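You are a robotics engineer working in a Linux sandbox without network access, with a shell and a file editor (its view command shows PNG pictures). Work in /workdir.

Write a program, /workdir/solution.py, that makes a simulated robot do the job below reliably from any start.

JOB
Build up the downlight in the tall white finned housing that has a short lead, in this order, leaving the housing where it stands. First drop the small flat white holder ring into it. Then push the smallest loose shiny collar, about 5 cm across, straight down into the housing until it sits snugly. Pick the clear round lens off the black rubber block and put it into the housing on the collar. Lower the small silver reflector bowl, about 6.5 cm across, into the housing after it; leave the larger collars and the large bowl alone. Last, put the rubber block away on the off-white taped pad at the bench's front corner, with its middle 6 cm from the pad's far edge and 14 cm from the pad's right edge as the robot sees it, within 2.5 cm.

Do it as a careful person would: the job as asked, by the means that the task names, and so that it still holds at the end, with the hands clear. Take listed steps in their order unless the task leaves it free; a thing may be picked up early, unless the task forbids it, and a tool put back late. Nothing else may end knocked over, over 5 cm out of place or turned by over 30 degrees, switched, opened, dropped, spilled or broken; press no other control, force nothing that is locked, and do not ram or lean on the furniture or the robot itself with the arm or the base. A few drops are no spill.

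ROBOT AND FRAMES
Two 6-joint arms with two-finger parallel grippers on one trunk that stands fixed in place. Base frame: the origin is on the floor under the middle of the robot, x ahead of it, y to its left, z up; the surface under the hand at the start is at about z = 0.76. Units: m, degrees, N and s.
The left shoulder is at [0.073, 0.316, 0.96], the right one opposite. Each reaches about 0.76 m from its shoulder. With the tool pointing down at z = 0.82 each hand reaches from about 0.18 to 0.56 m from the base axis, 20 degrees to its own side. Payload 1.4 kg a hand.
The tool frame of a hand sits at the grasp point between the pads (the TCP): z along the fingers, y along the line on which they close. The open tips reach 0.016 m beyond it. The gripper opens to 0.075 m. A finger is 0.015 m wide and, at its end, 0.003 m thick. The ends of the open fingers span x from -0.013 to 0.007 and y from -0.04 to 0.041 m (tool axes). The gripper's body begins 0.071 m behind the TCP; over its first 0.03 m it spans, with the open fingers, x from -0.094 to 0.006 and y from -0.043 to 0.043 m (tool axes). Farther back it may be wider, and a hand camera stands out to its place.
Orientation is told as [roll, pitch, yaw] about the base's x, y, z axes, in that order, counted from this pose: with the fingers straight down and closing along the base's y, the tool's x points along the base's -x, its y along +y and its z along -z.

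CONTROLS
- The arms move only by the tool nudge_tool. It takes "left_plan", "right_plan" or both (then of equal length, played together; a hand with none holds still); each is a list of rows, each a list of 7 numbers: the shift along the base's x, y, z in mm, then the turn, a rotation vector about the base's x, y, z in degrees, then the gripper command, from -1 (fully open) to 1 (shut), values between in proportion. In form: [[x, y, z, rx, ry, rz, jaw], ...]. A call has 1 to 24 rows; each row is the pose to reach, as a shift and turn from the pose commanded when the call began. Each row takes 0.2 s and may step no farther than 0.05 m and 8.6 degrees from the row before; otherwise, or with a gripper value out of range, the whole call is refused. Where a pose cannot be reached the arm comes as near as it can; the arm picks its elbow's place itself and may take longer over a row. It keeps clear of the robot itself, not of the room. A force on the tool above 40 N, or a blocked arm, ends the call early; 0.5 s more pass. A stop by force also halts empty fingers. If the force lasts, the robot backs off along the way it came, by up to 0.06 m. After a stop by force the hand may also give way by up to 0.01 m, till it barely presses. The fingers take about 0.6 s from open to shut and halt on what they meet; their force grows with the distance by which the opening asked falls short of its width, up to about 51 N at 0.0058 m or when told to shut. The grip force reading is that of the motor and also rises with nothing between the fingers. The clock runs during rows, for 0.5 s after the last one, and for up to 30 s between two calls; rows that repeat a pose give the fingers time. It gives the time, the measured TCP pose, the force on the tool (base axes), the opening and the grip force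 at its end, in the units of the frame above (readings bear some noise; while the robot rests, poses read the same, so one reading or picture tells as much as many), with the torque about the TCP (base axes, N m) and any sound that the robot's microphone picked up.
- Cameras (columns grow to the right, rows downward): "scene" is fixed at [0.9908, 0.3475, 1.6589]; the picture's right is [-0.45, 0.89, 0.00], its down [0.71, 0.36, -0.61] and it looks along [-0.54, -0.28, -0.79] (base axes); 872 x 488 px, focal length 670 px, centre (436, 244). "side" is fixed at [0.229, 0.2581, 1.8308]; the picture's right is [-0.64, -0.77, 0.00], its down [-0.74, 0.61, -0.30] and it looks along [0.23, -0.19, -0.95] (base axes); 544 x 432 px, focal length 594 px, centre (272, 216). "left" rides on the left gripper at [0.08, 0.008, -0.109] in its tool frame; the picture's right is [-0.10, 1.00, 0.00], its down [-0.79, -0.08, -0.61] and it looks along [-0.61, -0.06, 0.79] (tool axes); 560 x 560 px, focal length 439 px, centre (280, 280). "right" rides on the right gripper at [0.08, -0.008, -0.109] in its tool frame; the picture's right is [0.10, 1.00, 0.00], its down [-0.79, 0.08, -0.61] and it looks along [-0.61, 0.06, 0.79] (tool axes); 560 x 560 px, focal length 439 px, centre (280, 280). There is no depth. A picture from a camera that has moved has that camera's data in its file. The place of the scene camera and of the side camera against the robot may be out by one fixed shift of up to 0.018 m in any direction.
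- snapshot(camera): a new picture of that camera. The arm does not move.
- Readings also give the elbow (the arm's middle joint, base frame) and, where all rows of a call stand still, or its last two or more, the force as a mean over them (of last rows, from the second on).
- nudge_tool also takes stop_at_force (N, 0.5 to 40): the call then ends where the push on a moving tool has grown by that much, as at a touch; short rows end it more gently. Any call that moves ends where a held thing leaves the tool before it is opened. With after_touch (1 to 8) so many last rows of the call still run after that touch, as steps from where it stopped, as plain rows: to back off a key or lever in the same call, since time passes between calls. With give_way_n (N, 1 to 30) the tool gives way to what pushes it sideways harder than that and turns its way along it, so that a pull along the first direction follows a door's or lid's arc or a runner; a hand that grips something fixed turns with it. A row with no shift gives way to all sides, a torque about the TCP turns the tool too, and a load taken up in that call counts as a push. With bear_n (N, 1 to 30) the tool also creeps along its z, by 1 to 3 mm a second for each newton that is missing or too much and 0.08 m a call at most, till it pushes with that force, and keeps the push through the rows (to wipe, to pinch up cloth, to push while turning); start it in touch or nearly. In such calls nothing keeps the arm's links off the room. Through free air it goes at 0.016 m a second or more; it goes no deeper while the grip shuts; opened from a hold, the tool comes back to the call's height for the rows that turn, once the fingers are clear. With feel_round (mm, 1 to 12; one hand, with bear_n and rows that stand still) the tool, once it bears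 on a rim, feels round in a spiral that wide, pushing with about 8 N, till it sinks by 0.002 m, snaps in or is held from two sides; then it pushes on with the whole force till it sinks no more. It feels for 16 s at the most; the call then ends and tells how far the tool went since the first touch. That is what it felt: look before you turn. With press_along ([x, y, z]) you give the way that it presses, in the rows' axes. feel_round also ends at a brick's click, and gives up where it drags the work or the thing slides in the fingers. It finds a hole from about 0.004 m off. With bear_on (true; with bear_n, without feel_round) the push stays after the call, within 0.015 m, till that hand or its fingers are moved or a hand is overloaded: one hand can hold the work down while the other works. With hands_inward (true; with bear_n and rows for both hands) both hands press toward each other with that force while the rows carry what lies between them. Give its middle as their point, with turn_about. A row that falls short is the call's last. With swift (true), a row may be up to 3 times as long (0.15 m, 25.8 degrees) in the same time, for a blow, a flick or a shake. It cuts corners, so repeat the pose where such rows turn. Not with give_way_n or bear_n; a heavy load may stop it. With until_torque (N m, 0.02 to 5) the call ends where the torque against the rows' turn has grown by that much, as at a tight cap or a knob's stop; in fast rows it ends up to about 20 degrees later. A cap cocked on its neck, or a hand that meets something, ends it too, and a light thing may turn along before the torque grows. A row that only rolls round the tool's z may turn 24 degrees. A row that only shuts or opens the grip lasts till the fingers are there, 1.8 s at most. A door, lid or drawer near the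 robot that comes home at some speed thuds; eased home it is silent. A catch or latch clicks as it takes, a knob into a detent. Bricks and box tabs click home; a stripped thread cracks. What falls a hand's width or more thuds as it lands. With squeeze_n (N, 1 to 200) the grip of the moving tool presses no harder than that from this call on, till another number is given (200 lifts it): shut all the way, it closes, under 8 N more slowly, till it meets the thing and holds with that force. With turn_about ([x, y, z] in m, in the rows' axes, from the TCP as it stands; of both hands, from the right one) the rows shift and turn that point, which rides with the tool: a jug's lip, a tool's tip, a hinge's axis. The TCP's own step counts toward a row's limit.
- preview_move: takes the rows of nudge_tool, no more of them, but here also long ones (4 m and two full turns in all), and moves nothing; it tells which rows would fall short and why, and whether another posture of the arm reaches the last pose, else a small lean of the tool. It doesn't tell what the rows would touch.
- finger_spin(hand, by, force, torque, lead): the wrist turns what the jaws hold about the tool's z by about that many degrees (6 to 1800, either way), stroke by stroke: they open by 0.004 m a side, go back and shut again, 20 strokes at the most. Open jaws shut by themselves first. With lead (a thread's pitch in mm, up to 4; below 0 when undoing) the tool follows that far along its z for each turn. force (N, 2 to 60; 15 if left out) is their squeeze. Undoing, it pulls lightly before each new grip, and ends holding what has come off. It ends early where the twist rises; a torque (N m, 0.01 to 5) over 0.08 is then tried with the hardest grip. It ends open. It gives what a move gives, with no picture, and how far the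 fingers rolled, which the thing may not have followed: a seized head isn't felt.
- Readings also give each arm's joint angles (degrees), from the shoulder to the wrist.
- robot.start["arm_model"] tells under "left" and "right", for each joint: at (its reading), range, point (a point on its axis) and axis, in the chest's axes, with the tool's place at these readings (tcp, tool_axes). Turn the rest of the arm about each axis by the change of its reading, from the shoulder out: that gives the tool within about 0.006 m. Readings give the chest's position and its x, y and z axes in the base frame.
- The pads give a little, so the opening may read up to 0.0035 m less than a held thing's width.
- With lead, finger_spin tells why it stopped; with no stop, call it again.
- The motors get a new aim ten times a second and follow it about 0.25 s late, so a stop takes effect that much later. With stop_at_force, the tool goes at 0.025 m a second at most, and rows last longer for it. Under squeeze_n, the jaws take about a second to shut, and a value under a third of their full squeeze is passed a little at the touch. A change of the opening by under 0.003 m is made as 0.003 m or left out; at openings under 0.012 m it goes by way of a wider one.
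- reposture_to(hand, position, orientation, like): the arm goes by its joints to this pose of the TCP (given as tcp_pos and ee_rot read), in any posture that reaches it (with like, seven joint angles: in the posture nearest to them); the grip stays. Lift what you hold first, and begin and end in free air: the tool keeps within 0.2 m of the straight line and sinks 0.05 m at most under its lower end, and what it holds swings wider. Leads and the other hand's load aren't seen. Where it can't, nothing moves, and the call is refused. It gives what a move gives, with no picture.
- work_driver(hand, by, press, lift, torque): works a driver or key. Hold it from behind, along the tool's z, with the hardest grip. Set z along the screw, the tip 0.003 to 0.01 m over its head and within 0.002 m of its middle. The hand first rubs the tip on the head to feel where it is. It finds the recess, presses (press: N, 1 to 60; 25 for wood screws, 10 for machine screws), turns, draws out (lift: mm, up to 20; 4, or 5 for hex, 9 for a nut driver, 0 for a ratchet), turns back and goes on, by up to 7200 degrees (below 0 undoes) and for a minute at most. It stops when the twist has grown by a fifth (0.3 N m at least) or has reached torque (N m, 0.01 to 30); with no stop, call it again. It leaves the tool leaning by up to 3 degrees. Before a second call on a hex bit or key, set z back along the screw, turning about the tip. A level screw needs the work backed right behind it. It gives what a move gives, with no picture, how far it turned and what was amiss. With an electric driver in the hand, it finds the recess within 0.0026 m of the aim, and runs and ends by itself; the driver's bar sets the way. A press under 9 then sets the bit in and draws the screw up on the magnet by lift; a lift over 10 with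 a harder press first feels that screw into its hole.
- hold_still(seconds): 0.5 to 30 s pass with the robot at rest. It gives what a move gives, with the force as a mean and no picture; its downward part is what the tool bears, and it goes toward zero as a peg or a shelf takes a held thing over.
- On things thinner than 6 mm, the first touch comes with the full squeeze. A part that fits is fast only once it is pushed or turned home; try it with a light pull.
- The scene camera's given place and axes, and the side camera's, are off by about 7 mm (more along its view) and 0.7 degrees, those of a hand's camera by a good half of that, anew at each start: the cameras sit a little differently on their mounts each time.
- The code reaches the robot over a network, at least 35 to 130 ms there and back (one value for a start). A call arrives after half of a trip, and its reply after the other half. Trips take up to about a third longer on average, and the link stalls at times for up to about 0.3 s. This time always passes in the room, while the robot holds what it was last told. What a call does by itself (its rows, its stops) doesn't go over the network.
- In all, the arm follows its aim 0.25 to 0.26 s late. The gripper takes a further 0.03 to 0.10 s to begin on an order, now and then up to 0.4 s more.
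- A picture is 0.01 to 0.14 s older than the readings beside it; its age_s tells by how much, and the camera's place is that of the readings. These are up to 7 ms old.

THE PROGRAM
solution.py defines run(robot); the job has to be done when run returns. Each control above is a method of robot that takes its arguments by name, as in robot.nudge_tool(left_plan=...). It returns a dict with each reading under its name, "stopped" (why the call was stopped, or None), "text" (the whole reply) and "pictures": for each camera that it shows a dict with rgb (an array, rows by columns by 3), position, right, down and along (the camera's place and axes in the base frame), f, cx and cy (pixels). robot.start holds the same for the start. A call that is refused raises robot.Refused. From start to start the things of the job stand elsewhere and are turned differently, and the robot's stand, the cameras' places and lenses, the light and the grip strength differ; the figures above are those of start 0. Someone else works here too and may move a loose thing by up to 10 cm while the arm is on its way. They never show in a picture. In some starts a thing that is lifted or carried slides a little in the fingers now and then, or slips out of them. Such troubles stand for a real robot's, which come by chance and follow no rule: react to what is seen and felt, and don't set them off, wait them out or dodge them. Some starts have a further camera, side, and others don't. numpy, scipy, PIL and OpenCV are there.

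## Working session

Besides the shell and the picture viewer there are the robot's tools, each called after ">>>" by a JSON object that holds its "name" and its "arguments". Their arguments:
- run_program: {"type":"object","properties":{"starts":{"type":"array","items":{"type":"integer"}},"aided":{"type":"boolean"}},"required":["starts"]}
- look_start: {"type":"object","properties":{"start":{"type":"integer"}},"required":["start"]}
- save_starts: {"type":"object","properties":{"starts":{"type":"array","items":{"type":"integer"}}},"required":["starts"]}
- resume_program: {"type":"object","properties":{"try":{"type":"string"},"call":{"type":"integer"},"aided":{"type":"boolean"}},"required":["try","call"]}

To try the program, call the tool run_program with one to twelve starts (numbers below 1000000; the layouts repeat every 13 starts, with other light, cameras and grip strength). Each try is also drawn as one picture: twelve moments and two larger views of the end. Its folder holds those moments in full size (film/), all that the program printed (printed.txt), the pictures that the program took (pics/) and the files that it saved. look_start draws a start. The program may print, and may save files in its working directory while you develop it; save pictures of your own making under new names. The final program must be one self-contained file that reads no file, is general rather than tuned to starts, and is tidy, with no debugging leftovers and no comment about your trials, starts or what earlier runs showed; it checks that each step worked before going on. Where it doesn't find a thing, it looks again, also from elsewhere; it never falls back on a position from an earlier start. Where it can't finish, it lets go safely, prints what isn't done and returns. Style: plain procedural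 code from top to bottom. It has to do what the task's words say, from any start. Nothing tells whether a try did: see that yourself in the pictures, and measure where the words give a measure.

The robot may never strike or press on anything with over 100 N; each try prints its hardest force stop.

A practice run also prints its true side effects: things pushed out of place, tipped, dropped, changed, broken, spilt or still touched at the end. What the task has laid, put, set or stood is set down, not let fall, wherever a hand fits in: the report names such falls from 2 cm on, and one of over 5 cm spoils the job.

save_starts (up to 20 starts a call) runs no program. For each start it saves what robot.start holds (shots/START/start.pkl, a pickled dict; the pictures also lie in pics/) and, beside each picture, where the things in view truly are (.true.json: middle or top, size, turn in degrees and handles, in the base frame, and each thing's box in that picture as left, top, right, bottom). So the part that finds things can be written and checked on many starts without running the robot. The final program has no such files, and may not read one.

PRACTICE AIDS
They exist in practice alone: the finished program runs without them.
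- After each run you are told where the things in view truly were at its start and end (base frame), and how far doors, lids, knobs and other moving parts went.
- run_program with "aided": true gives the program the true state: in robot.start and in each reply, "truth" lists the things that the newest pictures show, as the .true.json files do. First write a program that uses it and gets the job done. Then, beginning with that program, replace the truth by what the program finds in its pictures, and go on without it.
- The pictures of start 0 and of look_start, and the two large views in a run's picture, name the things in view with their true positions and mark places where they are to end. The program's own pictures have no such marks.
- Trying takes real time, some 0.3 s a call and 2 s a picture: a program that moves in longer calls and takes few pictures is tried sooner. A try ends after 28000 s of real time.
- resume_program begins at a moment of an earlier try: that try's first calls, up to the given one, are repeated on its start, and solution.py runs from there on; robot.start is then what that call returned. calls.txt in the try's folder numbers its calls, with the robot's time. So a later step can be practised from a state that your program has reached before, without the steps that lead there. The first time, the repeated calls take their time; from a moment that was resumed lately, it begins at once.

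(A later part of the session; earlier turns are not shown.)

```bash
cd /workdir; cat dev/p1.py dev/p2.py
```

```text
"""Builds up the downlight (ring, collar, lens, reflector) and puts the rubber block away on the pad.

The fixed cameras propose where things are; the hand's camera confirms and measures them by fitting their outlines.
A thing's place is the middle of its top. The hand's place is the point between the ends of its fingers.
"""
from contextlib import suppress

import cv2
import numpy as np
from scipy.ndimage import map_coordinates, maximum_filter
from scipy.spatial.transform import Rotation

BENCH = 0.76
TRAVEL = BENCH + 0.115
UP = np.array([0.0, 0.0, 1.0])
FLAT = np.array([1.0, 1.0, 0.0])

# The arm. A rotation is counted from "fingers down, closing along y", like the robot's own readings.
TOOL_DOWN = np.diag([-1.0, 1.0, -1.0])
JOINTS = [0, 1, 3, 4, 5, 6]
TIP = np.array([-0.005, 0.0, -0.016])
FULL_GAP = 0.075
# For each joint: degrees by which it trails its aim, degrees lost when a short move reverses, and N m per degree.
LAG = np.array([0.24, 0.9, 0.33, 0.38, 0.42, 0.28])
PLAY = np.array([0.0, 0.0, 0.0, 0.2, 0.65, 0.0])
STIFFNESS = np.array([1.4, 1.4, 1.4, 0.175, 0.175, 0.175])
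LEAST_BEND, MOST_BEND = 24.0, 150.0
REACH = 0.665
# The tilt at which the wedge of the fingers stands symmetric.
UPRIGHT = 23
# Sections through a finger, in tool axes: z, x of its sloping edge, thickness.
FINGER = np.array([(0.016, 0.001, 0.0025), (-0.006, -0.021, 0.007), (-0.024, -0.039, 0.015), (-0.052, -0.075, 0.029)])

# The things. circles: radius, height from the top, and whether the picture gets lighter outward (1), darker (-1) or either (0).
# underside: the circles that show when it lies the other way up.
# solid: heights and radii of a body that hides parts of the circles.
# looks: weighted cues for the coarse search, each on a band of some radius, height and width.
# grip: depth of the fingertips under the top, opening to go in with, opening to ask for, opening when it holds.
# ahead: how far outward of its middle it is gripped, which lets the leaning fingers go deeper into the housing.
# squeeze: the limit on the grip's force. loosen: the opening that lets it go inside the housing.
# seat: how far under the housing's rim the top of the part comes to lie. astray: how far off the middle it may lie there.
THINGS = {
    "housing": dict(
        height=0.067, radius=0.047, circles=[(0.0461, 0.0, -1), (0.0359, 0.0, 1)],
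        looks=[("edge", 0.0461, 0.0, 0.0012, -0.6), ("edge", 0.0359, 0.0, 0.0012, 0.6)]),
    "ring": dict(
        height=0.003, radius=0.019, circles=[(0.019, 0.0, -1), (0.0088, 0.0, 1)], underside=[(0.019, 0.0, -1), (0.0064, 0.0, 1)],
        looks=[("edge", 0.019, 0.0, 0.0009, -0.65), ("edge", 0.0088, 0.0, 0.0009, 0.4), ("busy", 0.03, 0.0, 0.003, -0.4)],
        grip=(0.0045, 0.052, 0.0, 0.0365), squeeze=15, loosen=0.041, seat=0.049, astray=0.007),
    "collar": dict(
        height=0.028, radius=0.0265, circles=[(0.025, -0.0134, 1), (0.0077, 0.0, 0)],
        solid=[(-0.0134, 0.019), (0.0, 0.0105)],
        looks=[("edge", 0.0245, -0.0134, 0.0009, 0.3), ("edge", 0.0077, 0.0, 0.0009, 0.3),
               ("edge", 0.0275, -0.0134, 0.0009, -0.18), ("busy", 0.016, -0.0134, 0.005, 0.68),
               ("busy", 0.038, -0.0134, 0.003, -0.36)],
        grip=(0.0075, 0.03, 0.041, 0.033), ahead=0.0015, squeeze=200, loosen=0.029, seat=0.024, astray=0.0035),
    "lens": dict(
        height=0.003, radius=0.0225, circles=[(0.0211, 0.0, 1), (0.0223, -0.0004, -1), (0.0223, -0.0019, -1)],
        solid=[(-0.0004, 0.0221)],
        looks=[("edge", 0.0228, 0.0, 0.0009, -1.15), ("busy", 0.008, 0.0, 0.005, -0.25), ("busy", 0.034, 0.0, 0.003, -0.14)],
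        grip=(0.004, 0.058, 0.0, 0.0435), ahead=0.0035, squeeze=15, loosen=0.047, seat=0.021),
    "reflector": dict(
        height=0.025, radius=0.035, circles=[(0.0322, -0.0219, 1), (0.0343, -0.0223, -1), (0.0213, 0.0, 0), (0.0235, 0.0, 0)],
        solid=[(-0.02, 0.0305), (-0.01, 0.0285), (0.0, 0.0225)],
        looks=[("edge", 0.0345, -0.0221, 0.0009, -0.26), ("edge", 0.0213, 0.0, 0.0009, 0.6),
               ("edge", 0.031, -0.0221, 0.0009, 0.48), ("busy", 0.046, -0.0221, 0.003, -0.14)],
        grip=(0.0115, 0.02, 0.041, 0.0298), squeeze=200, loosen=0.02, seat=0.007),
    "block": dict(
        height=0.024, radius=0.034,
        looks=[("dark", 0.008, -0.012, 0.007, 1.3), ("dark", 0.056, -0.012, 0.005, -1.3),
               ("busy", 0.06, -0.012, 0.005, -0.7)],
        grip=(0.013, 0.06, 0.0, 0.0286), squeeze=15),
}
PARTS = ["ring", "collar", "lens", "reflector"]
BLOCK = np.array([0.06, 0.03, 0.024])
# Two thin posts stand on the collar. Spread between them, the fingers are slim enough to take it down to its seat.
POSTS_APART, POST_RADIUS = 0.0464, 0.00175
MOUTH = 0.0358
PAD = np.array([0.26, 0.31])
PAD_TOP = BENCH + 0.002
FROM_PAD_EDGES = np.array([-0.06, 0.14, 0.0])

TRIES = 10
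# The reflector enters the mouth with its near edge lowered by DIP degrees. Each try lowers a slightly different point of it.
DIP = 12
SWERVES = (0, 18, -18, 9, -9, 18)
PUSHES = (5, 11, 17)
WORK_AREA = np.array([0.2, -0.42]), np.array([0.8, 0.7])
# Where the hand looks next when a thing isn't found: bearing from its shoulder toward the other arm, and distance.
OUTLOOKS = [None, (-15, 0.5), (15, 0.55), (35, 0.55), (30, 0.38), (-5, 0.38), (-40, 0.45), (0, 0.66), (25, 0.66)]


# ---------------------------------------------------------------- geometry

def turn(vector):
    return cv2.Rodrigues(np.radians(np.array(vector, float)))[0]


def turn_between(a, b):
    return Rotation.from_matrix(b @ a.T).as_rotvec(degrees=True)


def turn_onto(a, b):
    """The shortest turn from one direction to another."""
    axis = np.cross(a, b)
    return axis / (np.linalg.norm(axis) + 1e-12) * np.degrees(np.arctan2(np.linalg.norm(axis), a @ b))


def attitude(yaw, tilt):
    """The hand turned by yaw, its fingers pointing outward by tilt."""
    return turn([0, 0, yaw]) @ turn([0, -tilt, 0])


def level_distance(a, b):
    return float(np.hypot(a[0] - b[0], a[1] - b[1]))


def clipped(vector, length):
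    return vector * min(1.0, length / (np.linalg.norm(vector) + 1e-9))


def ring_of(count):
    angles = np.arange(count) * 2 * np.pi / count
    return np.stack([np.cos(angles), np.sin(angles), 0 * angles], 1)


def box(*sides):
    return np.stack(np.meshgrid(*sides), -1).reshape(-1, 3)


def finger_corners(sections, gap, side):
    return np.array([(x, side * (gap / 2 + y), z) for z, sloping, thick in sections
                     for x in (sloping, 0.007) for y in (0, thick)])


def hand_points(gap, rotation):
    """Points on the fingers, the gripper's body and the camera, measured from the fingertips."""
    depths = np.arange(0.016, -0.052, -0.001)
    sections = np.stack([np.interp(-depths, -FINGER[:, 0], column) for column in FINGER.T], 1)
    body = box(np.linspace(-0.094, 0.01, 6), np.linspace(-0.075, 0.075, 9), [-0.068])
    camera = box(np.linspace(0.055, 0.11, 4), np.linspace(-0.035, 0.035, 5), [-0.093, -0.125])
    points = np.vstack([finger_corners(sections, gap, -1), finger_corners(sections, gap, 1), body, camera])
    return (points @ TOOL_DOWN - TIP) @ rotation.T


# ---------------------------------------------------------------- the arms

def new_arm(robot, side):
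    """lean: how the hand truly stands against its reading. mount: where its camera truly sits."""
    arm = dict(robot=robot, side=side, model=robot.start["arm_model"][side], reply=robot.start,
               chest=np.array(robot.start["chest position"]), lean=np.eye(3), mount=np.zeros(3), calibrated=False,
               lag=np.array([LAG, LAG]), way=np.zeros(6), most_bend=MOST_BEND, load=None)
    view, (position, rotation) = as_view(robot.start["pictures"][side]), read_pose(arm)
    arm.update(shoulder=arm["chest"] + arm["model"]["point"][0], aim=joint_angles(arm),
               camera=(view["axes"] @ (position - view["position"]), view["axes"] @ rotation))
    return arm


def reading(arm, name):
    return np.array(arm["reply"][arm["side"] + "_" + name], float)


def read_pose(arm):
    return reading(arm, "tcp_pos"), Rotation.from_euler("xyz", reading(arm, "ee_rot"), degrees=True).as_matrix()


def tip_pose(arm):
    position, rotation = read_pose(arm)
    rotation = arm["lean"] @ rotation
    return position + rotation @ TIP, rotation


def bearing(arm, point):
    return np.degrees(np.arctan2(point[1] - arm["shoulder"][1], point[0] - arm["shoulder"][0]))


def forward(arm, angles):
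    """The TCP's position and rotation at these joint angles, and the Jacobian."""
    model = arm["model"]
    rotation, shift, axes, points = np.eye(3), arm["chest"], [], []
    for angle, j in zip(angles, JOINTS):
        axis, point = np.array(model["axis"][j]) / np.linalg.norm(model["axis"][j]), np.array(model["point"][j])
        axes.append(rotation @ axis)
        points.append(rotation @ point + shift)
        rotation = rotation @ turn(axis * (angle - model["at"][j]))
        shift = points[-1] - rotation @ point
    position = rotation @ model["tcp"] + shift
    jacobian = np.vstack([np.cross(axes, position - np.array(points)).T, np.array(axes).T])
    return position, rotation @ np.array(model["tool_axes"]).T @ TOOL_DOWN, jacobian


def least_bend(arm, tip):
    """The elbow is kept from straightening. A hand that leans inward reaches farther than it reads, and needs more bend."""
    inward = arm["lean"] @ UP @ turn([0, 0, bearing(arm, tip)])[:, 0]
    return 2 * np.degrees(np.arccos(np.cos(np.radians(LEAST_BEND / 2)) - 0.5 * max(inward, 0)))


def inverse(arm, tip, rotation):
    """The joint angles that come nearest to a pose of the fingertips, and whether they reach it."""
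    position, rotation = tip - rotation @ TIP, arm["lean"].T @ rotation
    limits = np.array(arm["model"]["range"])[JOINTS] + [2.0, -2.0]
    limits[2] = least_bend(arm, tip), arm["most_bend"]
    angles = np.array([bearing(arm, tip) * (1 if arm["side"] == "right" else -1), 40, 70, 50, 90, 0])
    for _ in range(30):
        at, facing, jacobian = forward(arm, angles)
        error = np.r_[position - at, 0.05 * np.radians(turn_between(facing, rotation))]
        jacobian[3:] *= 0.05
        free = np.ones(6, bool)
        for _ in range(2):
            step = np.zeros(6)
            step[free] = np.degrees(np.linalg.lstsq(jacobian[:, free], error, rcond=1e-4)[0])
            free &= ~((angles <= limits[:, 0]) & (step < 0) | (angles >= limits[:, 1]) & (step > 0))
        if np.abs(step).max() < 0.002:
            break
        angles = np.clip(angles + step * min(1.0, 25 / np.abs(step).max()), *limits.T)
    return angles, np.linalg.norm(error) < 5e-5


def joint_angles(arm):
    """The joint readings, refined by the finer reading of the pose."""
    rounded = reading(arm, "joint angles")[JOINTS]
    at, facing, jacobian = forward(arm, rounded)
    position, rotation = read_pose(arm)
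    error = np.r_[(position - at) / 1e-4, np.radians(turn_between(facing, rotation)) / 6e-4]
    jacobian = np.radians(jacobian) / np.repeat([1e-4, 6e-4], 3)[:, None]
    return rounded + np.linalg.solve(jacobian.T @ jacobian + np.eye(6) / 0.04 ** 2, jacobian.T @ error)


def drive(arm, aim):
    """Sets the joints' aims. A move that is stopped, by a knock or by a thing slipping out, raises RuntimeError."""
    position, rotation, _ = forward(arm, aim)
    try:
        arm["reply"] = arm["robot"].reposture_to(
            hand=arm["side"], position=position.tolist(), like=np.insert(aim, 2, 0.0).tolist(),
            orientation=Rotation.from_matrix(rotation).as_euler("xyz", degrees=True).tolist())
    except arm["robot"].Refused:
        if aim[2] > 135:
            # The folded arm comes too near to the robot itself.
            arm["most_bend"] = aim[2] - 4
        raise
    arm["aim"] = joint_angles(arm) if arm["reply"]["stopped"] else aim
    if arm["reply"]["stopped"]:
        raise RuntimeError(arm["reply"]["stopped"])


def shift_joints(arm, change, fine=False):
    """Turns the joints, aiming each beyond its goal by the lag that its friction has shown so far.

    In a fine move the wrist's joints, which follow closely, just have their aims shifted.
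    """
    angles = joint_angles(arm)
    way = np.sign(change) * (np.abs(change) > 0.03)
    entry = (way > 0).astype(int), np.arange(6)
    scale = np.array([1, level_distance(forward(arm, angles + change)[0], arm["shoulder"]) / 0.5, 1, 1, 1, 1])
    aim = np.where(fine & (PLAY > 0), arm["aim"] + change + PLAY * (way - arm["way"]) / 2,
                   angles + change + way * arm["lag"][entry] * scale)
    drive(arm, np.where(way == 0, arm["aim"], aim))
    shown = (arm["aim"] - joint_angles(arm)) * way / scale
    moved = ((joint_angles(arm) - angles) * way > 0.3) & (shown < LAG + 0.55)
    arm["lag"][entry] += 0.25 * moved * (np.maximum(shown, 0) - arm["lag"][entry])
    arm["way"] = np.where(way == 0, arm["way"], way)


def move(arm, tip, rotation):
    shift_joints(arm, inverse(arm, tip, rotation)[0] - joint_angles(arm))


def relax(arm):
    """Takes off any push by aiming the joints at where they are."""
    drive(arm, joint_angles(arm))
    arm["way"] = np.zeros(6)


def levers(arm):
    """How far the fingertips go for a radian of each joint."""
    position, _, jacobian = forward(arm, joint_angles(arm))
    return jacobian[:3] + np.cross(jacobian[3:].T, tip_pose(arm)[0] - position).T


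def trim(arm, miss):
    """A short move by the wrist alone. The shoulder joins in only where the height is to change."""
    lever, joints, change = levers(arm), [3, 4, 1] if miss[2] else [3, 4], np.zeros(6)
    change[joints] = np.linalg.solve(lever[:len(joints), joints], miss[:len(joints)])
    change *= np.abs(change) * np.linalg.norm(lever, axis=0) > 0.0004
    height = tip_pose(arm)[0][2]
    shift_joints(arm, np.degrees(change), fine=True)
    if miss[2] > 0.002 and tip_pose(arm)[0][2] - height < 0.3 * miss[2]:
        arm["lag"][0, 1] += 0.2


def settle(arm, tip, within, tries=4):
    """Trims the fingertips' place. Returns how far they stay above it, as they do when something bears them."""
    for _ in range(tries):
        miss = tip - tip_pose(arm)[0]
        miss[2] *= abs(miss[2]) > 0.002
        if np.linalg.norm(miss) < within:
            break
        trim(arm, miss)
    return tip_pose(arm)[0][2] - tip[2]


def touch_down(arm, lowest):
    """Goes down in short steps till the hand is borne or has reached the lowest height, and takes the push off."""
    stalls = 0
    while stalls < 2 and tip_pose(arm)[0][2] > lowest:
        height = tip_pose(arm)[0][2]
        trim(arm, -(0.003 + 0.0015 * stalls) * UP)
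        stalls = stalls + 1 if height - tip_pose(arm)[0][2] < 0.001 else 0
    if stalls:
        relax(arm)


def push_down(arm, force):
    """Aims the soft joints so that their torques add up to a push straight down at the fingertips."""
    torques = -force * levers(arm)[2]
    drive(arm, joint_angles(arm) + torques / STIFFNESS + np.sign(torques) * np.minimum(LAG, np.abs(torques)))


def rise(arm, height=TRAVEL):
    tip, rotation = tip_pose(arm)
    if tip[2] < height - 0.008:
        move(arm, tip * FLAT + height * UP, rotation)


def travel(arm, tip, rotation):
    """Goes to a pose by way of a height that clears everything on the bench."""
    rise(arm)
    start, facing = tip_pose(arm)
    end, swing = tip * FLAT + max(tip[2], TRAVEL) * UP, turn_between(facing, rotation)
    legs = int(max(np.linalg.norm(end - start) / (0.08 if arm["load"] else 0.16), np.linalg.norm(swing) / 60)) + 1
    for share in np.arange(1, legs) / legs:
        angles, reached = inverse(arm, start + share * (end - start), turn(share * swing) @ facing)
        if reached or arm["load"]:
            with suppress(arm["robot"].Refused):
                shift_joints(arm, angles - joint_angles(arm))
    move(arm, end, rotation)
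    if tip[2] < TRAVEL:
        move(arm, tip, rotation)


def rest(arm, shoulder):
    """Folds the arm up over its shoulder, clear of the work and of the cameras' view of it."""
    rise(arm, TRAVEL + 0.03)
    start, end = joint_angles(arm), np.array([shoulder, -28, 100, 85, 90, 0])
    for share in (0.5, 1.0):
        with suppress(arm["robot"].Refused):
            drive(arm, start + share * (end - start))


def set_gap(arm, gap, **options):
    jaw = float(np.clip(1 - 2 * gap / FULL_GAP, -1, 1))
    arm["reply"] = arm["robot"].nudge_tool(**{arm["side"] + "_plan": [[0] * 6 + [jaw]] * 4}, **options)


def least_tilt(arm, point, least=UPRIGHT):
    """How far the fingers must point outward to work at a point."""
    yaw = bearing(arm, point)
    beyond = point + turn([0, 0, yaw]) @ [0.004, 0, 0.04]
    for tilt in range(least, 48, 2):
        angles, reached = inverse(arm, beyond, attitude(yaw, tilt))
        if reached or angles[2] > 120:
            return tilt
    return 48


def look_at(arm, point, into=False):
    """Brings a point into the hand camera's view, beside any load; into rolls the camera round to look down a bore."""
    roll, sight = (108, [0.001, 0.067, -0.073]) if into else (0, [0.03, -0.085, -0.11] if arm["load"] else [0.03, 0.0, -0.15])
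    for tilt in range(12 if into else 0, 50, 3):
        rotation = attitude(bearing(arm, point), tilt) @ turn([0, 0, roll])
        angles, reached = inverse(arm, point - rotation @ sight, rotation)
        if reached and (into or angles[2] > 55):
            break
    travel(arm, point - rotation @ sight, rotation)
```

```bash
cd /workdir; cat dev/p3.py
```

```text
# ---------------------------------------------------------------- pictures

def as_view(picture):
    grey = cv2.GaussianBlur(np.asarray(picture["rgb"], np.float32).mean(2), (0, 0), 0.8)
    return dict(grey=grey, slopes=np.gradient(grey)[::-1], free=np.ones(grey.shape, np.uint8), f=picture["f"],
                centre=np.array([picture["cx"], picture["cy"]]) - 0.5, position=np.array(picture["position"], float),
                axes=np.array([picture["right"], picture["down"], picture["along"]], float))


def project(view, points):
    local = (points - view["position"]) @ view["axes"].T
    return view["centre"] + view["f"] * local[..., :2] / np.maximum(local[..., 2:], 1e-3)


def sample(image, pixels):
    return map_coordinates(image, [pixels[..., 1], pixels[..., 0]], order=1, mode="constant")


def cover(view, points, margin=5):
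    """Marks the part of the picture that the hull of the points takes up as hidden."""
    hull = cv2.convexHull(np.clip(project(view, points), -3000, 3000).astype(np.int32))
    cv2.fillConvexPoly(view["free"], hull, 0)
    cv2.polylines(view["free"], [hull], True, 0, 2 * margin)


def hide(view, name, top):
    """Returns the view without what the thing takes up in it."""
    view, thing = dict(view, free=view["free"].copy()), THINGS[name]
    cover(view, np.vstack([top + (thing["radius"] + 0.0015) * ring_of(16) - drop * UP for drop in (0, thing["height"])]), 2)
    return view


def hand_view(arm):
    """A picture from the hand, with the camera's pose corrected and the gripper masked."""
    view = as_view(arm["robot"].snapshot(camera=arm["side"])["pictures"][arm["side"]])
    position, rotation = view["position"] + view["axes"].T @ arm["camera"][0], view["axes"].T @ arm["camera"][1]
    tool = arm["lean"] @ rotation @ TOOL_DOWN
    view["position"] = position + arm["lean"] @ (view["position"] - position) + tool @ arm["mount"]
    view["axes"] = view["axes"] @ arm["lean"].T
    view.update(tcp=position, tool=tool, gap=float(reading(arm, "finger_gap")))
    for side in (-1, 1):
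        for k in range(len(FINGER) - 1):
            cover(view, position + finger_corners(FINGER[k:k + 2], view["gap"], side) @ tool.T)
    cover(view, position + box([-0.094, 0.007], [-0.07, 0.07], [-0.052, -0.1]) @ tool.T)
    return view


def normals(view, points, tangents, outward):
    pixels = project(view, points)
    along = project(view, points + 1e-4 * tangents) - pixels
    across = np.stack([along[:, 1], -along[:, 0]], 1) / (np.linalg.norm(along, axis=1)[:, None] + 1e-12)
    side = np.sum(across * (project(view, points + 1e-4 * outward) - pixels), 1)
    return pixels, across * np.sign(side)[:, None]


def nearest_edges(view, pixels, across, polarity, reach):
    """Looks along each normal for the nearest edge that runs the right way. Returns the edges and their strength."""
    offsets = np.arange(-reach - 0.25, reach + 0.3, 0.25)
    places = pixels[:, None] + offsets[:, None] * across[:, None]
    x, y = (sample(slope, places) for slope in view["slopes"])
    slope, skew = x * across[:, :1] + y * across[:, 1:], np.abs(x * across[:, 1:] - y * across[:, :1])
    slope = np.where(polarity[:, None] == 0, np.abs(slope), slope * polarity[:, None])
    before, peak, after = slope[:, :-2], slope[:, 1:-1], slope[:, 2:]
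    strength = peak * (peak >= before) * (peak > after) * (skew[:, 1:-1] < 0.4 * peak)
    best = np.arange(len(pixels)), np.argmax(np.sqrt(np.clip(strength, 0, 12)) * np.exp(-(offsets[1:-1] / reach) ** 2), 1)
    fine = 0.5 * (before - after)[best] / np.minimum((before - 2 * peak + after)[best], -1e-6)
    return pixels + (offsets[1:-1][best[1]] + 0.25 * np.clip(fine, -1, 1))[:, None] * across, strength[best]


def fit_edges(view, outline, guess, spread, reaches, slack=1.0):
    """Fits outline(values) -> (points, tangents, outward, polarity, visible) to the picture's edges.

    The rows of spread are the likely errors of the guess.
    Returns the values and the share of the visible outline that lies on an edge.
    """
    values, used = np.array(guess, float), np.zeros(len(spread))
    for reach in reaches:
        points, tangents, outward, polarity, visible = outline(values)
        pixels, across = normals(view, points, tangents, outward)
        seen = visible & (sample(view["free"], pixels) > 0)
        edges, strength = nearest_edges(view, pixels, across, polarity, reach)
        weight, scale = seen * np.clip(strength / 4 - 0.25, 0, 1), max(0.35, reach / 5)
        slopes = np.array([np.sum((project(view, outline(values + 0.01 * step)[0]) - pixels) * across, 1)
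                           for step in spread]).T / 0.01
        miss, change = np.sum((pixels - edges) * across, 1), np.zeros(len(spread))
        for _ in range(5):
            robust = weight / (1 + ((miss + slopes @ change) / scale) ** 2) / (3 * scale) ** 2
            change = np.linalg.solve(slopes.T @ (slopes * robust[:, None]) + np.eye(len(spread)),
                                     -slopes.T @ (robust * miss) - used)
        values, used = values + change @ spread, used + change
    good = seen & (strength > 2) & (np.abs(miss + slopes @ change) < slack)
    return values, good.sum() / max(seen.sum(), 0.4 * visible.sum(), 1)


def best_fit(view, outline, starts, shifts, spread):
    """Tries each start of an outline at every shift, and fits the few that match the picture's edges best."""
    x, y = view["slopes"]
    steep = np.hypot(x, y) + 1e-3
    strong, disc = np.clip(steep / 3 - 0.33, 0, 1) * view["free"], cv2.getStructuringElement(cv2.MORPH_ELLIPSE, (5, 5))
    facing = np.array([cv2.dilate(strong * np.clip(((x * a + y * b) / steep - 0.87) / 0.1, 0, 1), disc)
                       for a, b, _ in ring_of(16).tolist()])
    matches = []
    for start in starts:
        points, tangents, outward, polarity, visible = outline(start)
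        keep = np.flatnonzero(visible)[::2]
        across = normals(view, points, tangents, outward)[1][keep] * np.where(polarity[keep] < 0, -1, 1)[:, None]
        way = np.round(np.arctan2(across[:, 1], across[:, 0]) * 8 / np.pi).astype(int) % 16
        pixels = np.clip(np.round(project(view, points[keep] + shifts[:, None])), 0, np.array(x.shape[::-1]) - 1).astype(int)
        scores = np.maximum(*(facing[k, pixels[..., 1], pixels[..., 0]]
                              for k in (way, (way + 8 * (polarity[keep] == 0)) % 16))).mean(1)
        matches += [(scores[k], np.r_[start[:3] + shifts[k], start[3:]]) for k in np.argsort(-scores)[:3]]
    starts = [start for _, start in sorted(matches, key=lambda match: -match[0])[:8]] + starts[:1]
    return max((fit_edges(view, outline, start, spread, (5, 4, 3, 2, 2)) for start in starts), key=lambda fit: fit[1])


def calibrate_mount(arm, view):
    """Finds where the hand's camera sits from the outline of the open fingers."""
    rows = []
    for side in (-1, 1):
        corners = np.array([(-0.019, 0, -0.004), (0.001, 0, 0.016), (0.007, 0, 0.016), (0.007, 0.0025, 0.016),
                            (0.007, 0.0066, -0.004)])
        corners = (corners + [0, view["gap"] / 2, 0]) * [1, side, 1]
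        outward = [(0, -side, 0), (0, -side, 0), (0, 0, 1), (0, side, 0)]
        for a, b, out, count in zip(corners, corners[1:], outward, (14, 4, 4, 14)):
            rows += [(a + (b - a) * (k + 0.5) / count, (b - a) / np.linalg.norm(b - a), out) for k in range(count)]
    points, tangents, outward = (np.array(column) @ view["tool"].T for column in zip(*rows))
    ones = np.ones(len(points))

    def outline(shift):
        return view["tcp"] + points + shift, tangents, outward, ones, ones > 0

    view = dict(view, free=np.ones_like(view["free"]))
    side = np.arange(-12, 13) * 0.001
    shift, quality = best_fit(view, outline, [np.zeros(3)], box(side, side, side[::3]) @ view["axes"], 0.01 * np.eye(3))
    if quality > 0.6:
        arm["mount"] = arm["mount"] - view["tool"].T @ shift
    return quality > 0.6


def round_outline(view, thing, circles):
    """The circles of a round thing as a function of (place, tilt about x and y, unused yaw)."""
    spokes = ring_of(72)
    local = np.vstack([radius * spokes + height * UP for radius, height, _ in circles])
    outward = np.vstack([spokes] * len(circles))
    tangents = np.cross(UP, outward)
    polarity = np.repeat([circle[2] for circle in circles], len(spokes))

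    def outline(values):
        rotation = turn([values[3], values[4], 0])
        points = values[:3] + local @ rotation.T
        rays, visible = (view["position"] - points) @ rotation, np.ones(len(local), bool)
        for height, radius in thing.get("solid", []):
            passing = local + rays * ((height - local[:, 2]) / rays[:, 2])[:, None]
            visible &= (height <= local[:, 2]) | (np.hypot(*passing.T[:2]) > radius + 0.001)
        return points, tangents @ rotation.T, outward @ rotation.T, polarity, visible

    return outline


def block_outline(view):
    """The silhouette of the block as a function of (place, tilt about x and y, yaw)."""
    rows = []
    for along, first, second in (np.roll(np.eye(3), k, 0) for k in range(3)):
        for a, b in ((first, second), (first, -second), (-first, second), (-first, -second)):
            rows += [((a + b + share * along) * (BLOCK - 0.001) / 2 - BLOCK * UP / 2, along, a, b)
                     for share in np.linspace(-0.85, 0.85, int(along @ BLOCK / 0.0025))]
    columns = [np.array(column) for column in zip(*rows)]

    def outline(values):
        rotation = turn([values[3], values[4], 0]) @ turn([0, 0, values[5]])
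        local, tangents, a, b = (column @ rotation.T for column in columns)
        rays = view["position"] - values[:3] - local
        return values[:3] + local, tangents, a + b, np.ones(len(a)), np.sum(rays * a, 1) * np.sum(rays * b, 1) < 0

    return outline


def outlines_of(view, name):
    if name == "block":
        return [block_outline(view)]
    thing = THINGS[name]
    return [round_outline(view, thing, thing[face]) for face in ("circles", "underside") if face in thing]


def best_of(fits):
    """The best fit of a thing: its place, its tilt, its yaw and how much of its outline fits."""
    values, quality = max(fits, key=lambda fit: fit[1])
    return dict(top=values[:3], tilt=np.r_[values[3:5], 0], yaw=values[5], quality=quality)


def measure_standing(view, name, guess, span, depth=0.016, tilt=3.0):
    """Fits a thing that stands about level, within span of a guess across the line of sight and depth in height."""
    distance = np.linalg.norm(guess - view["position"])
    sight, pitch = (guess - view["position"]) / distance, 3.5 * distance / view["f"]
    steep = min(sight[2], -0.3)
    side, along = (np.arange(-round(extent / step), round(extent / step) + 1) * step
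                   for extent, step in ((span, pitch), (-depth / steep, 0.008)))
    level = view["axes"][:2] - np.outer(view["axes"][:2, 2] / steep, sight)
    shifts = box(side, side, along) @ np.vstack([level, sight])
    starts = [np.r_[guess, 0, 0, yaw] for yaw in (range(-90, 90, 6) if name == "block" else [0])]
    spread = np.diag([0.02, 0.02, max(depth, 0.0003), tilt, tilt, 10])
    return best_of(best_fit(view, outline, starts, shifts, spread) for outline in outlines_of(view, name))


def posts_yaw(view, collar):
    """The yaw at which the fingers close along the line of the collar's posts. None if their tops and sides don't show."""
    spokes, drops, scores = ring_of(12), np.outer(np.arange(0.0015, 0.009, 0.001), UP), []
    nudges = box([-1, 0, 1], [-1, 0, 1], [0])[:, None, :2]
    for yaw in range(0, 360, 2):
        top = collar + turn([0, 0, yaw]) @ [0, POSTS_APART / 2, 0]
        flank = np.cross(UP, top - view["position"]) / level_distance(top, view["position"])
        outward = np.vstack([spokes, [flank] * len(drops), [-flank] * len(drops)])
        points = top + POST_RADIUS * outward - np.vstack([0 * spokes, drops, drops])
        pixels, across = normals(view, points, np.vstack([np.cross(UP, spokes), drops, drops]), outward)
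        x, y = (sample(slope, pixels + nudges) for slope in view["slopes"])
        facing = (x * across[:, 0] + y * across[:, 1]) / np.maximum(np.hypot(x, y), 3)
        # The tops are lighter than what lies round them.
        facing[:, :len(spokes)] = np.minimum(facing[:, :len(spokes)], 0)
        scores.append((facing ** 4).mean(1).max())
    both = np.reshape(scores, (2, -1)).mean(0)
    return 2.0 * both.argmax() if both.max() > 0.45 else None


def measure_inside(view, housing, name):
    """Fits a part on its seat, as seen through the housing's mouth. Returns how far off the middle it lies, or None."""
    upright, mouth = turn(housing["tilt"]), np.zeros_like(view["free"])
    cv2.fillConvexPoly(mouth, project(view, housing["top"] + MOUTH * ring_of(36) @ upright.T).astype(np.int32), 1)
    view, seat = dict(view, free=view["free"] & mouth), housing["top"] - THINGS[name]["seat"] * upright @ UP
    if name == "reflector":
        # Its outline is much like the lens's, but its light side covers the dark gap round the collar.
        part = measure_standing(view, name, seat, 0.005, depth=0.001, tilt=2.0)
        bands = (project(view, housing["top"] - 0.02 * UP + radius * ring_of(72)) for radius in (0.027, 0.0335))
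        inner, outer = (np.median(sample(view["grey"], band)[sample(view["free"], band) > 0]) for band in bands)
        there = inner > outer
    else:
        part = measure_standing(view, name, seat, 0.016 if name == "ring" else 0.012, depth=0.004)
        there = part["quality"] > (0.7 if name == "lens" else 0.45)
    if there and name == "collar":
        # The bare ring has edges that pass for the collar's.
        ring = housing["top"] - THINGS["ring"]["seat"] * upright @ UP
        there = measure_standing(view, "ring", ring, 0.016, depth=0.004)["quality"] < 0.66
    return upright.T @ (part["top"] - seat) * FLAT if there else None


def measure_held(view, name, guess, axis, enough):
    """Fits a thing in the fingers. Unless enough of it fits as before, it has shifted with the pads or slid down them."""
    closing, outlines = view["tool"][:, 1], outlines_of(view, name)
    before = np.r_[guess, turn_onto(UP, axis)[:2], np.degrees(np.arctan2(-closing[0], closing[1]))]
    still = np.diag([1e-4, 1e-4, 1e-4, 0.2, 0.2, 3])
    found = best_of((before, fit_edges(view, outline, before, still, (2, 2), 1.5)[1]) for outline in outlines)
    if found["quality"] > enough:
        return found
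    # Too little of the flat parts shows to tell their distance from the camera, so they keep their place outward.
    ways, spread = np.array([closing, UP, np.cross(closing, UP)]), np.diag([0.002, 0.002, 0.002, 1.5, 1.5, 3.0])
    spread[:3, :3] = ways * [[0.002], [0.002], [0.00015 if name in ("ring", "lens") else 0.002]]
    shifts = box(np.arange(-3, 4), np.arange(-6, 4), [0]) @ ways * 0.001
    return best_of(best_fit(view, outline, [before], shifts, spread) for outline in outlines)


def top_view(view, image, low, size, height, cell):
    """The picture as seen from straight above, for things at the given height."""
    x, y = np.mgrid[:size[0], :size[1]] * cell
    pixels = project(view, np.stack([x + low[0], y + low[1], np.full(x.shape, height)], -1)).astype(np.float32)
    return cv2.remap(image, pixels[..., 0], pixels[..., 1], cv2.INTER_LINEAR)


def search(view, name, top, low, high, cell=0.0015):
    """Places between two corners where the picture looks like the thing, as (score, place), the best first."""
    size, layers, total = tuple(int(n) for n in (np.subtract(high, low) / cell)), {}, 0
    fineness = cell * view["f"] / (view["position"][2] - top)
    grey = cv2.GaussianBlur(view["grey"], (0, 0), max(0.1, 0.3 * fineness))
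    for cue, radius, height, width, weight in THINGS[name]["looks"]:
        if height not in layers:
            light = cv2.GaussianBlur(np.log(top_view(view, grey, low, size, top + height, cell) + 15), (0, 0), 0.6)
            free = cv2.erode(top_view(view, view["free"], low, size, top + height, cell), np.ones((5, 5)))
            dark = np.minimum((cv2.morphologyEx(light, cv2.MORPH_CLOSE, np.ones((47, 47))) - light) / 0.4, 1)
            layers[height] = dark, np.array(np.gradient(light)), free.astype(np.float32)
        dark, slopes, free = layers[height]
        half = int((radius + 3 * width) / cell) + 2
        spokes = np.mgrid[-half:half + 1, -half:half + 1].astype(np.float32)
        length = np.maximum(np.hypot(*spokes), 1e-3)
        band = np.exp(-0.5 * ((length * cell - radius) / width) ** 2)
        band /= band.sum()
        steep = np.hypot(*slopes)
        pairs = dict(edge=zip(slopes / np.maximum(steep, 0.05), band * spokes / length),
                     busy=[(np.minimum(steep / 0.08, 1), band)], dark=[(dark, band)])[cue]
        share = cv2.filter2D(free, -1, band, borderType=cv2.BORDER_CONSTANT)
        value = sum(cv2.filter2D(image * free, -1, kernel, borderType=cv2.BORDER_CONSTANT) for image, kernel in pairs)
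        total = total + np.where(share > 0.35, weight * value / np.maximum(share, 0.7 if cue == "edge" else 0.1), -9)
    peaks = np.argwhere((total == maximum_filter(total, 25)) & (total > 0.45))
    return sorted(((float(total[tuple(peak)]), np.r_[low + peak * cell, top]) for peak in peaks), key=lambda p: -p[0])


def pad_goal(view):
    """Where the block belongs as this picture has it, from the pad's far and right edges; None if they don't show."""
    low, size, cell = np.array([0.05, -0.65]), (190, 250), 0.004
    free = top_view(view, view["free"], low, size, PAD_TOP, cell).astype(np.float32)
    light = np.log(top_view(view, view["grey"], low, size, PAD_TOP, cell) + 15)
    light = np.clip(light - np.median(light[free > 0]), -0.1, 0.5) * free
    grid, matches = np.moveaxis(np.mgrid[-60:61, -60:61] * cell, 0, -1), []
    for yaw in range(-30, 31, 5):
        beyond = (np.abs(grid @ turn([0, 0, yaw])[:2, :2]) - PAD / 2).max(-1)
        inner, outer = (beyond < 0) & (beyond > -0.04), (beyond > 0) & (beyond < 0.03)
        score = cv2.filter2D(light, -1, (inner / inner.sum() - outer / outer.sum()).astype(np.float32))
        matches.append((score.max(), *(low + cell * np.array(np.unravel_index(score.argmax(), size))), yaw))
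    score, *guess = max(matches)
    shares = np.linspace(-0.9, 0.9, 50)[:, None]
    outward = np.repeat([[1.0, 0, 0], [0, -1.0, 0], [0, 1.0, 0]], len(shares), 0)
    tangents = np.cross(UP, outward)
    unit = outward + np.vstack([shares] * 3) * tangents

    def outline(values):
        rotation = turn([0, 0, values[2]])
        points = np.r_[values[:2], PAD_TOP] + unit * np.r_[PAD[0], values[3], 0] / 2 @ rotation.T
        return points, tangents @ rotation.T, outward @ rotation.T, -np.ones(len(unit)), np.ones(len(unit), bool)

    values, quality = fit_edges(view, outline, np.r_[guess, PAD[1]], np.diag([0.02, 0.02, 5, 0.015]), (8, 6, 4, 3, 2), 1.5)
    if score < 0.12 or quality < 0.45:
        return None
    return np.r_[values[:2], PAD_TOP] + turn([0, 0, values[2]]) @ ([PAD[0] / 2, -values[3] / 2, 0] + FROM_PAD_EDGES)
```

```bash
cd /workdir; sed -n 1,300p dev/p4.py
```

```text
# ---------------------------------------------------------------- finding things

def fixed_views(site):
    """New pictures from the fixed cameras, shifted to agree with what the hand has measured."""
    views = {}
    for camera, shift in site["shifts"].items():
        views[camera] = as_view(site["robot"].snapshot(camera=camera)["pictures"][camera])
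        views[camera]["position"] += shift
    return views


def levels(name):
    """The heights at which the top of a loose thing can be."""
    top = BENCH + THINGS[name]["height"]
    return [top + BLOCK[2], top] if name == "lens" else [top]


def sightings(view, name, low, high):
    """Places between two corners where a loose thing seems to stand, as (score, place), the best first."""
    hits = [hit for top in levels(name) for hit in search(view, name, top, low, high)]
    if name == "block":
        # Much else is as dark as the block, so its outline has to decide.
        depth, tilt = (0.016, 1.5) if "tcp" in view else (0.0, 0.01)
        fits = [measure_standing(view, name, place, 0.015, depth, tilt) for _, place in hits[:8]]
        hits = [(fit["quality"], fit["top"]) for fit in fits if fit["quality"] > 0.55]
    return sorted(hits, key=lambda hit: -hit[0])


def survey(site, views):
    """Lists where each thing still on the bench may be, the likeliest place first, and notes the clear cases."""
    places, taken = {}, []
    for name in site["loose"]:
        hits = [hit for view in views for hit in sightings(view, name, *WORK_AREA)]
        places[name] = []
        for score, place in sorted(hits, key=lambda hit: -hit[0]):
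            near = min(level_distance(place, site[side]["shoulder"]) for side in site["hands"][name]) < REACH
            if near and all(level_distance(place, other) > 0.035 for other in places[name] + taken):
                if score > 0.8 and not places[name]:
                    taken.append(place)
                    if name not in site["places"] or level_distance(place, site["places"][name]) > 0.025:
                        site["places"][name] = place
                places[name].append(place)
    return places


def confirm(arm, view, name, guess, span, level=True, enough=0.62):
    """Measures a standing thing from the hand. As it stands level, its seeming tilt tells how the hand leans."""
    found = measure_standing(view, name, guess, span, tilt=4.0 if level else 1.5)
    if name == "collar":
        found["yaw"] = posts_yaw(view, found["top"])
    correction = turn(-found["tilt"])
    found["top"] = view["tcp"] + correction @ (found["top"] - view["tcp"])
    # A larger thing of the same shape fits too, but seems to float above the bench.
    floating = min(abs(found["top"][2] - top) for top in levels(name)) / np.linalg.norm(found["top"] - view["position"])
    if found["quality"] < (0.75 if name == "block" else enough) or floating > 0.17:
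        return None
    if level:
        arm["lean"] = correction @ arm["lean"]
    return found


def bench_view(arm):
    """The hand's picture without what it holds."""
    view = hand_view(arm)
    if not arm["calibrated"] and view["gap"] > 0.05 and not arm["load"]:
        arm["calibrated"] = calibrate_mount(arm, view)
        view = hand_view(arm) if arm["calibrated"] else view
    return hide(view, arm["load"]["name"], load_top(arm)) if arm["load"] else view


def locate(arm, site, name):
    """Finds a thing on the bench, moving the hand to one outlook after another till it shows. None if it doesn't."""
    for outlook in OUTLOOKS:
        if outlook:
            with suppress(arm["robot"].Refused):
                look_at(arm, arm["shoulder"] * FLAT + turn([0, 0, outlook[0] * arm["inward"]]) @ [outlook[1], 0, BENCH + 0.1])
        views = list(fixed_views(site).values()) + ([bench_view(arm)] if outlook else [])
        for place in survey(site, views)[name][:2]:
            if level_distance(place, arm["shoulder"]) > REACH:
                continue
            with suppress(arm["robot"].Refused):
                look_at(arm, place)
            view = bench_view(arm)
            hits = sightings(view, name, np.maximum(place[:2] - 0.17, WORK_AREA[0]), place[:2] + 0.17)
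            for guess, span in [(near, 0.006) for _, near in hits[:2]] + [(place, 0.035)]:
                found = confirm(arm, view, name, guess, span, level=name == "housing")
                if found:
                    site["places"][name] = found["top"]
                    return found
    return None


def register(site, housing):
    """Shifts the fixed cameras so that they see the housing where the hand has measured it."""
    for camera, view in fixed_views(site).items():
        hits = search(view, "housing", levels("housing")[0], housing[:2] - 0.11, housing[:2] + 0.11)
        if hits and level_distance(hits[0][1], housing) < 0.05:
            site["shifts"][camera] = site["shifts"][camera] + (housing - hits[0][1]) * FLAT


# ---------------------------------------------------------------- picking up and setting down

def grip_attitude(arm, site, name, top, yaw, tilt, swings):
    """The attitude nearest to the wished one that the arm reaches and that keeps the hand off the other things."""
    depth, gap = THINGS[name]["grip"][:2]
    others = [(site["places"][other], THINGS[other]["radius"]) for other in site["loose"]
              if other != name and other in site["places"]]
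    options = []
    for swing in swings:
        for change in (0, -6, 6, -12, 12, 18):
            rotation = attitude(yaw + swing, tilt + change)
            points = top - depth * UP + hand_points(gap, rotation)
            room = min([np.maximum(np.hypot(*(points - place).T[:2]) - radius, points[:, 2] - place[2] - 0.008).min()
                        for place, radius in others] + [1.0])
            options.append((abs(swing) / 30 + abs(change) / 4 + max(0, 0.012 - room) * 800, rotation))
    for _, rotation in sorted(options, key=lambda option: option[0]):
        if inverse(arm, top + 0.036 * UP, rotation)[1] and inverse(arm, top - depth * UP, rotation)[1]:
            return rotation
    raise RuntimeError(f"the {name} is out of reach")


def holds(arm, name):
    return abs(reading(arm, "finger_gap") - THINGS[name]["grip"][3]) < 0.0027


def load_top(arm):
    tip, rotation = tip_pose(arm)
    return tip + rotation @ arm["load"]["offset"]


def see_load(arm, view, enough=0.4):
    """Measures how the held thing sits in the fingers: its top and its axis, both in the hand's frame."""
    load, (tip, rotation) = arm["load"], tip_pose(arm)
    if not holds(arm, load["name"]):
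        raise RuntimeError(f"the {load['name']} is no longer in the fingers")
    found = measure_held(view, load["name"], load_top(arm), rotation @ load["axis"], enough)
    if found["quality"] < 0.3:
        raise RuntimeError(f"the {load['name']} sits badly in the fingers")
    if load["name"] == "ring":
        # Taken off the bench, it sits at the very ends of the fingers. If it seems higher, it is farther along the sight.
        sight = found["top"] - view["position"]
        found["top"] = found["top"] + sight * min(0.0, tip[2] + 0.004 - found["top"][2]) / sight[2]
    load.update(offset=rotation.T @ (found["top"] - tip), axis=rotation.T @ turn(found["tilt"]) @ UP)


def see_below(arm, name, top, allowed):
    """Measures a thing that is expected right under the hand."""
    found = confirm(arm, bench_view(arm), name, top, 0.025)
    if not found or level_distance(found["top"], top) > allowed or not arm["calibrated"]:
        raise RuntimeError(f"the {name} is not to be seen under the hand")
    return found


def take(arm, site, name, found, tilt):
    """Picks a thing up, looking at it anew at each stage of the way down, and checks that it came along."""
    depth, entry, grip, held = THINGS[name]["grip"]
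    top, yaw, swings = found["top"], bearing(arm, found["top"]), (0, 20, -20, 40, -40, 65, -65, 90, -90)
    tilt = max(tilt, least_tilt(arm, top))
    on_block = name == "lens" and top[2] > BENCH + BLOCK[2] / 2 + 0.003
    set_gap(arm, max(entry, 0.052))
    if on_block:
        found = measure_standing(hide(bench_view(arm), "lens", top), "block", top - 0.003 * UP, 0.016, 0.004, 1.0)
    if name == "collar":
        travel(arm, top + 0.036 * UP, grip_attitude(arm, site, name, top, yaw, tilt, swings))
        found = see_below(arm, name, top, 0.025)
        top = found["top"]
        if found["yaw"] is None:
            raise RuntimeError("the collar's posts are not to be seen")
    if on_block or name in ("collar", "block"):
        yaw, swings = yaw + (found["yaw"] - yaw + 90) % 180 - 90, (0,) if name == "collar" else (0, 12, -12)
    rotation = grip_attitude(arm, site, name, top, yaw, tilt, swings)
    ahead, wedge = THINGS[name].get("ahead", 0.0) * np.cross(rotation[:, 1], UP), rotation @ attitude(0, -UPRIGHT) @ UP
    travel(arm, top + 0.036 * UP, rotation)
    for height, allowed in ((0.011, 0.025), (-depth, 0.012)):
        top = see_below(arm, name, top, allowed)["top"]
        if entry < 0.052 and height > 0:
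            set_gap(arm, entry)
        tip = top + ahead + height * wedge / wedge[2]
        move(arm, tip, rotation)
        settle(arm, tip, 0.002, tries=3)
    set_gap(arm, grip, squeeze_n=THINGS[name]["squeeze"])
    for _ in range(3):
        # The reflector is held from inside. The fingers taper, so their opening tells if they are deep enough to hold it firmly.
        shallow = reading(arm, "finger_gap") - held
        if name == "reflector" and 0.0015 < abs(shallow) < 0.007:
            tip = tip * FLAT + (tip_pose(arm)[0][2] - shallow) * UP
            set_gap(arm, entry)
            trim(arm, tip - tip_pose(arm)[0])
            set_gap(arm, grip)
    if not holds(arm, name):
        set_gap(arm, entry)
        raise RuntimeError(f"the fingers missed the {name}")
    tip, facing = tip_pose(arm)
    arm["load"] = dict(name=name, offset=facing.T @ (top - tip), axis=facing.T @ UP, origin=top, rotation=facing, tilt=tilt)
    move(arm, tip + 0.02 * UP, rotation)
    see_load(arm, hand_view(arm), enough=1.0)


def release(arm, gap):
    """Lets the load go. Fingers that jam against a wall close again and, if they still hold it, open a little higher."""
    held = reading(arm, "finger_gap")
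    for _ in range(4):
        set_gap(arm, gap)
        if reading(arm, "finger_gap") < min(gap - 0.0008, held + 0.006):
            set_gap(arm, held - 0.004)
        if abs(reading(arm, "finger_gap") - held) > 0.002:
            arm["load"] = None
            return
        trim(arm, 0.003 * UP)
    raise RuntimeError(f"the fingers would not let go of the {arm['load']['name']}")


def set_down(arm, top, rotation):
    load = arm["load"]
    travel(arm, top + 0.04 * UP - rotation @ load["offset"], rotation)
    see_load(arm, hand_view(arm))
    tip = top - rotation @ load["offset"]
    move(arm, tip + 0.015 * UP, rotation)
    settle(arm, tip + 0.015 * UP, 0.002, tries=2)
    touch_down(arm, tip[2] - 0.03)
    release(arm, THINGS[load["name"]]["grip"][1])
    rise(arm)


def let_go(arm):
    """Frees the hand after a mishap: what it still holds goes back to where it was taken from."""
    load = arm["load"]
    for _ in range(8):
        # Fingers that have lost their load take a while to shut.
        gap = reading(arm, "finger_gap")
        arm["reply"] = arm["robot"].hold_still(seconds=1.0)
        if abs(reading(arm, "finger_gap") - gap) < 0.0006:
            break
    try:
        if load and abs(reading(arm, "finger_gap") - THINGS[load["name"]]["grip"][2]) > 0.0015:
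            tip = load["origin"] - load["rotation"] @ load["offset"]
            if level_distance(tip, tip_pose(arm)[0]) > 0.012 or tip_pose(arm)[0][2] > tip[2] + 0.05:
                travel(arm, tip + 0.04 * UP, load["rotation"])
            touch_down(arm, tip[2] + 0.002)
            release(arm, THINGS[load["name"]]["grip"][1])
    except (RuntimeError, arm["robot"].Refused) as trouble:
        print("while setting it back:", trouble)
    arm["load"] = None
    for _ in range(3):
        with suppress(RuntimeError, arm["robot"].Refused):
            rise(arm)
            set_gap(arm, FULL_GAP)
            return


# ---------------------------------------------------------------- the housing

def depth_that_fits(gap, rotation, aside, room):
    """How far under the rim the fingertips can go, aside of its middle, while the widening fingers keep some room."""
    points = hand_points(gap, rotation) + aside * FLAT
    radii = np.hypot(*points.T[:2])
    return points[(radii > MOUTH - room) & (radii < THINGS["housing"]["radius"] + 0.008), 2].min()


def waist(arm):
    """Where the held part is widest: the middle of its lowest circle."""
    load = arm["load"]
    return load_top(arm) + min(height for _, height, _ in THINGS[load["name"]]["circles"]) * tip_pose(arm)[1] @ load["axis"]


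def see_rim(arm, site, view, span):
    """Measures the housing's rim anew. Returns whether it showed."""
    found = confirm(arm, view, "housing", site["places"]["housing"], span, enough=0.5)
    if found:
        site["places"]["housing"] = found["top"]
    return bool(found)


def line_up(arm, site, aside, within, dip=0):
    """Brings the held part just over the housing's mouth: centred but for aside, and level but for a dip away from aside."""
    load, rotation = arm["load"], None
    height, dipped = THINGS[load["name"]]["height"], turn(dip * np.cross(aside, UP) / (np.linalg.norm(aside) + 1e-9))
    hover = height + THINGS[load["name"]]["radius"] * np.radians(dip) + 0.006
    for _ in range(12):
        if rotation is None:
            rim = site["places"]["housing"]
            rotation = usual = dipped @ attitude(bearing(arm, rim), least_tilt(arm, rim, load["tilt"] + dip) - dip)
            travel(arm, rim + (hover + 0.01) * UP - rotation @ load["offset"], rotation)
        view = hand_view(arm)
        see_load(arm, view)
        if not see_rim(arm, site, hide(view, load["name"], load_top(arm)), 0.02):
            if not locate(arm, site, "housing"):
                raise RuntimeError("the housing is not to be seen")
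            rotation = None
            continue
        (tip, facing), rim = tip_pose(arm), site["places"]["housing"]
        righting = turn_onto(facing @ load["axis"], dipped @ UP)
        miss = (rim + aside - waist(arm)) * FLAT + (rim[2] + hover - load_top(arm)[2]) * UP
        righted, askew = turn(righting) @ facing, np.linalg.norm(righting) / (2 if height < 0.01 else 1)
        if askew > 4 and np.linalg.norm(turn_between(usual, righted)) < 25 and inverse(arm, tip + 0.01 * UP, righted)[1]:
            rotation = righted
            move(arm, rim + (hover + 0.004) * UP - rotation @ load["offset"], rotation)
        elif askew > 8:
            raise RuntimeError(f"the {load['name']} hangs askew")
        elif np.linalg.norm(miss) > 0.012:
```

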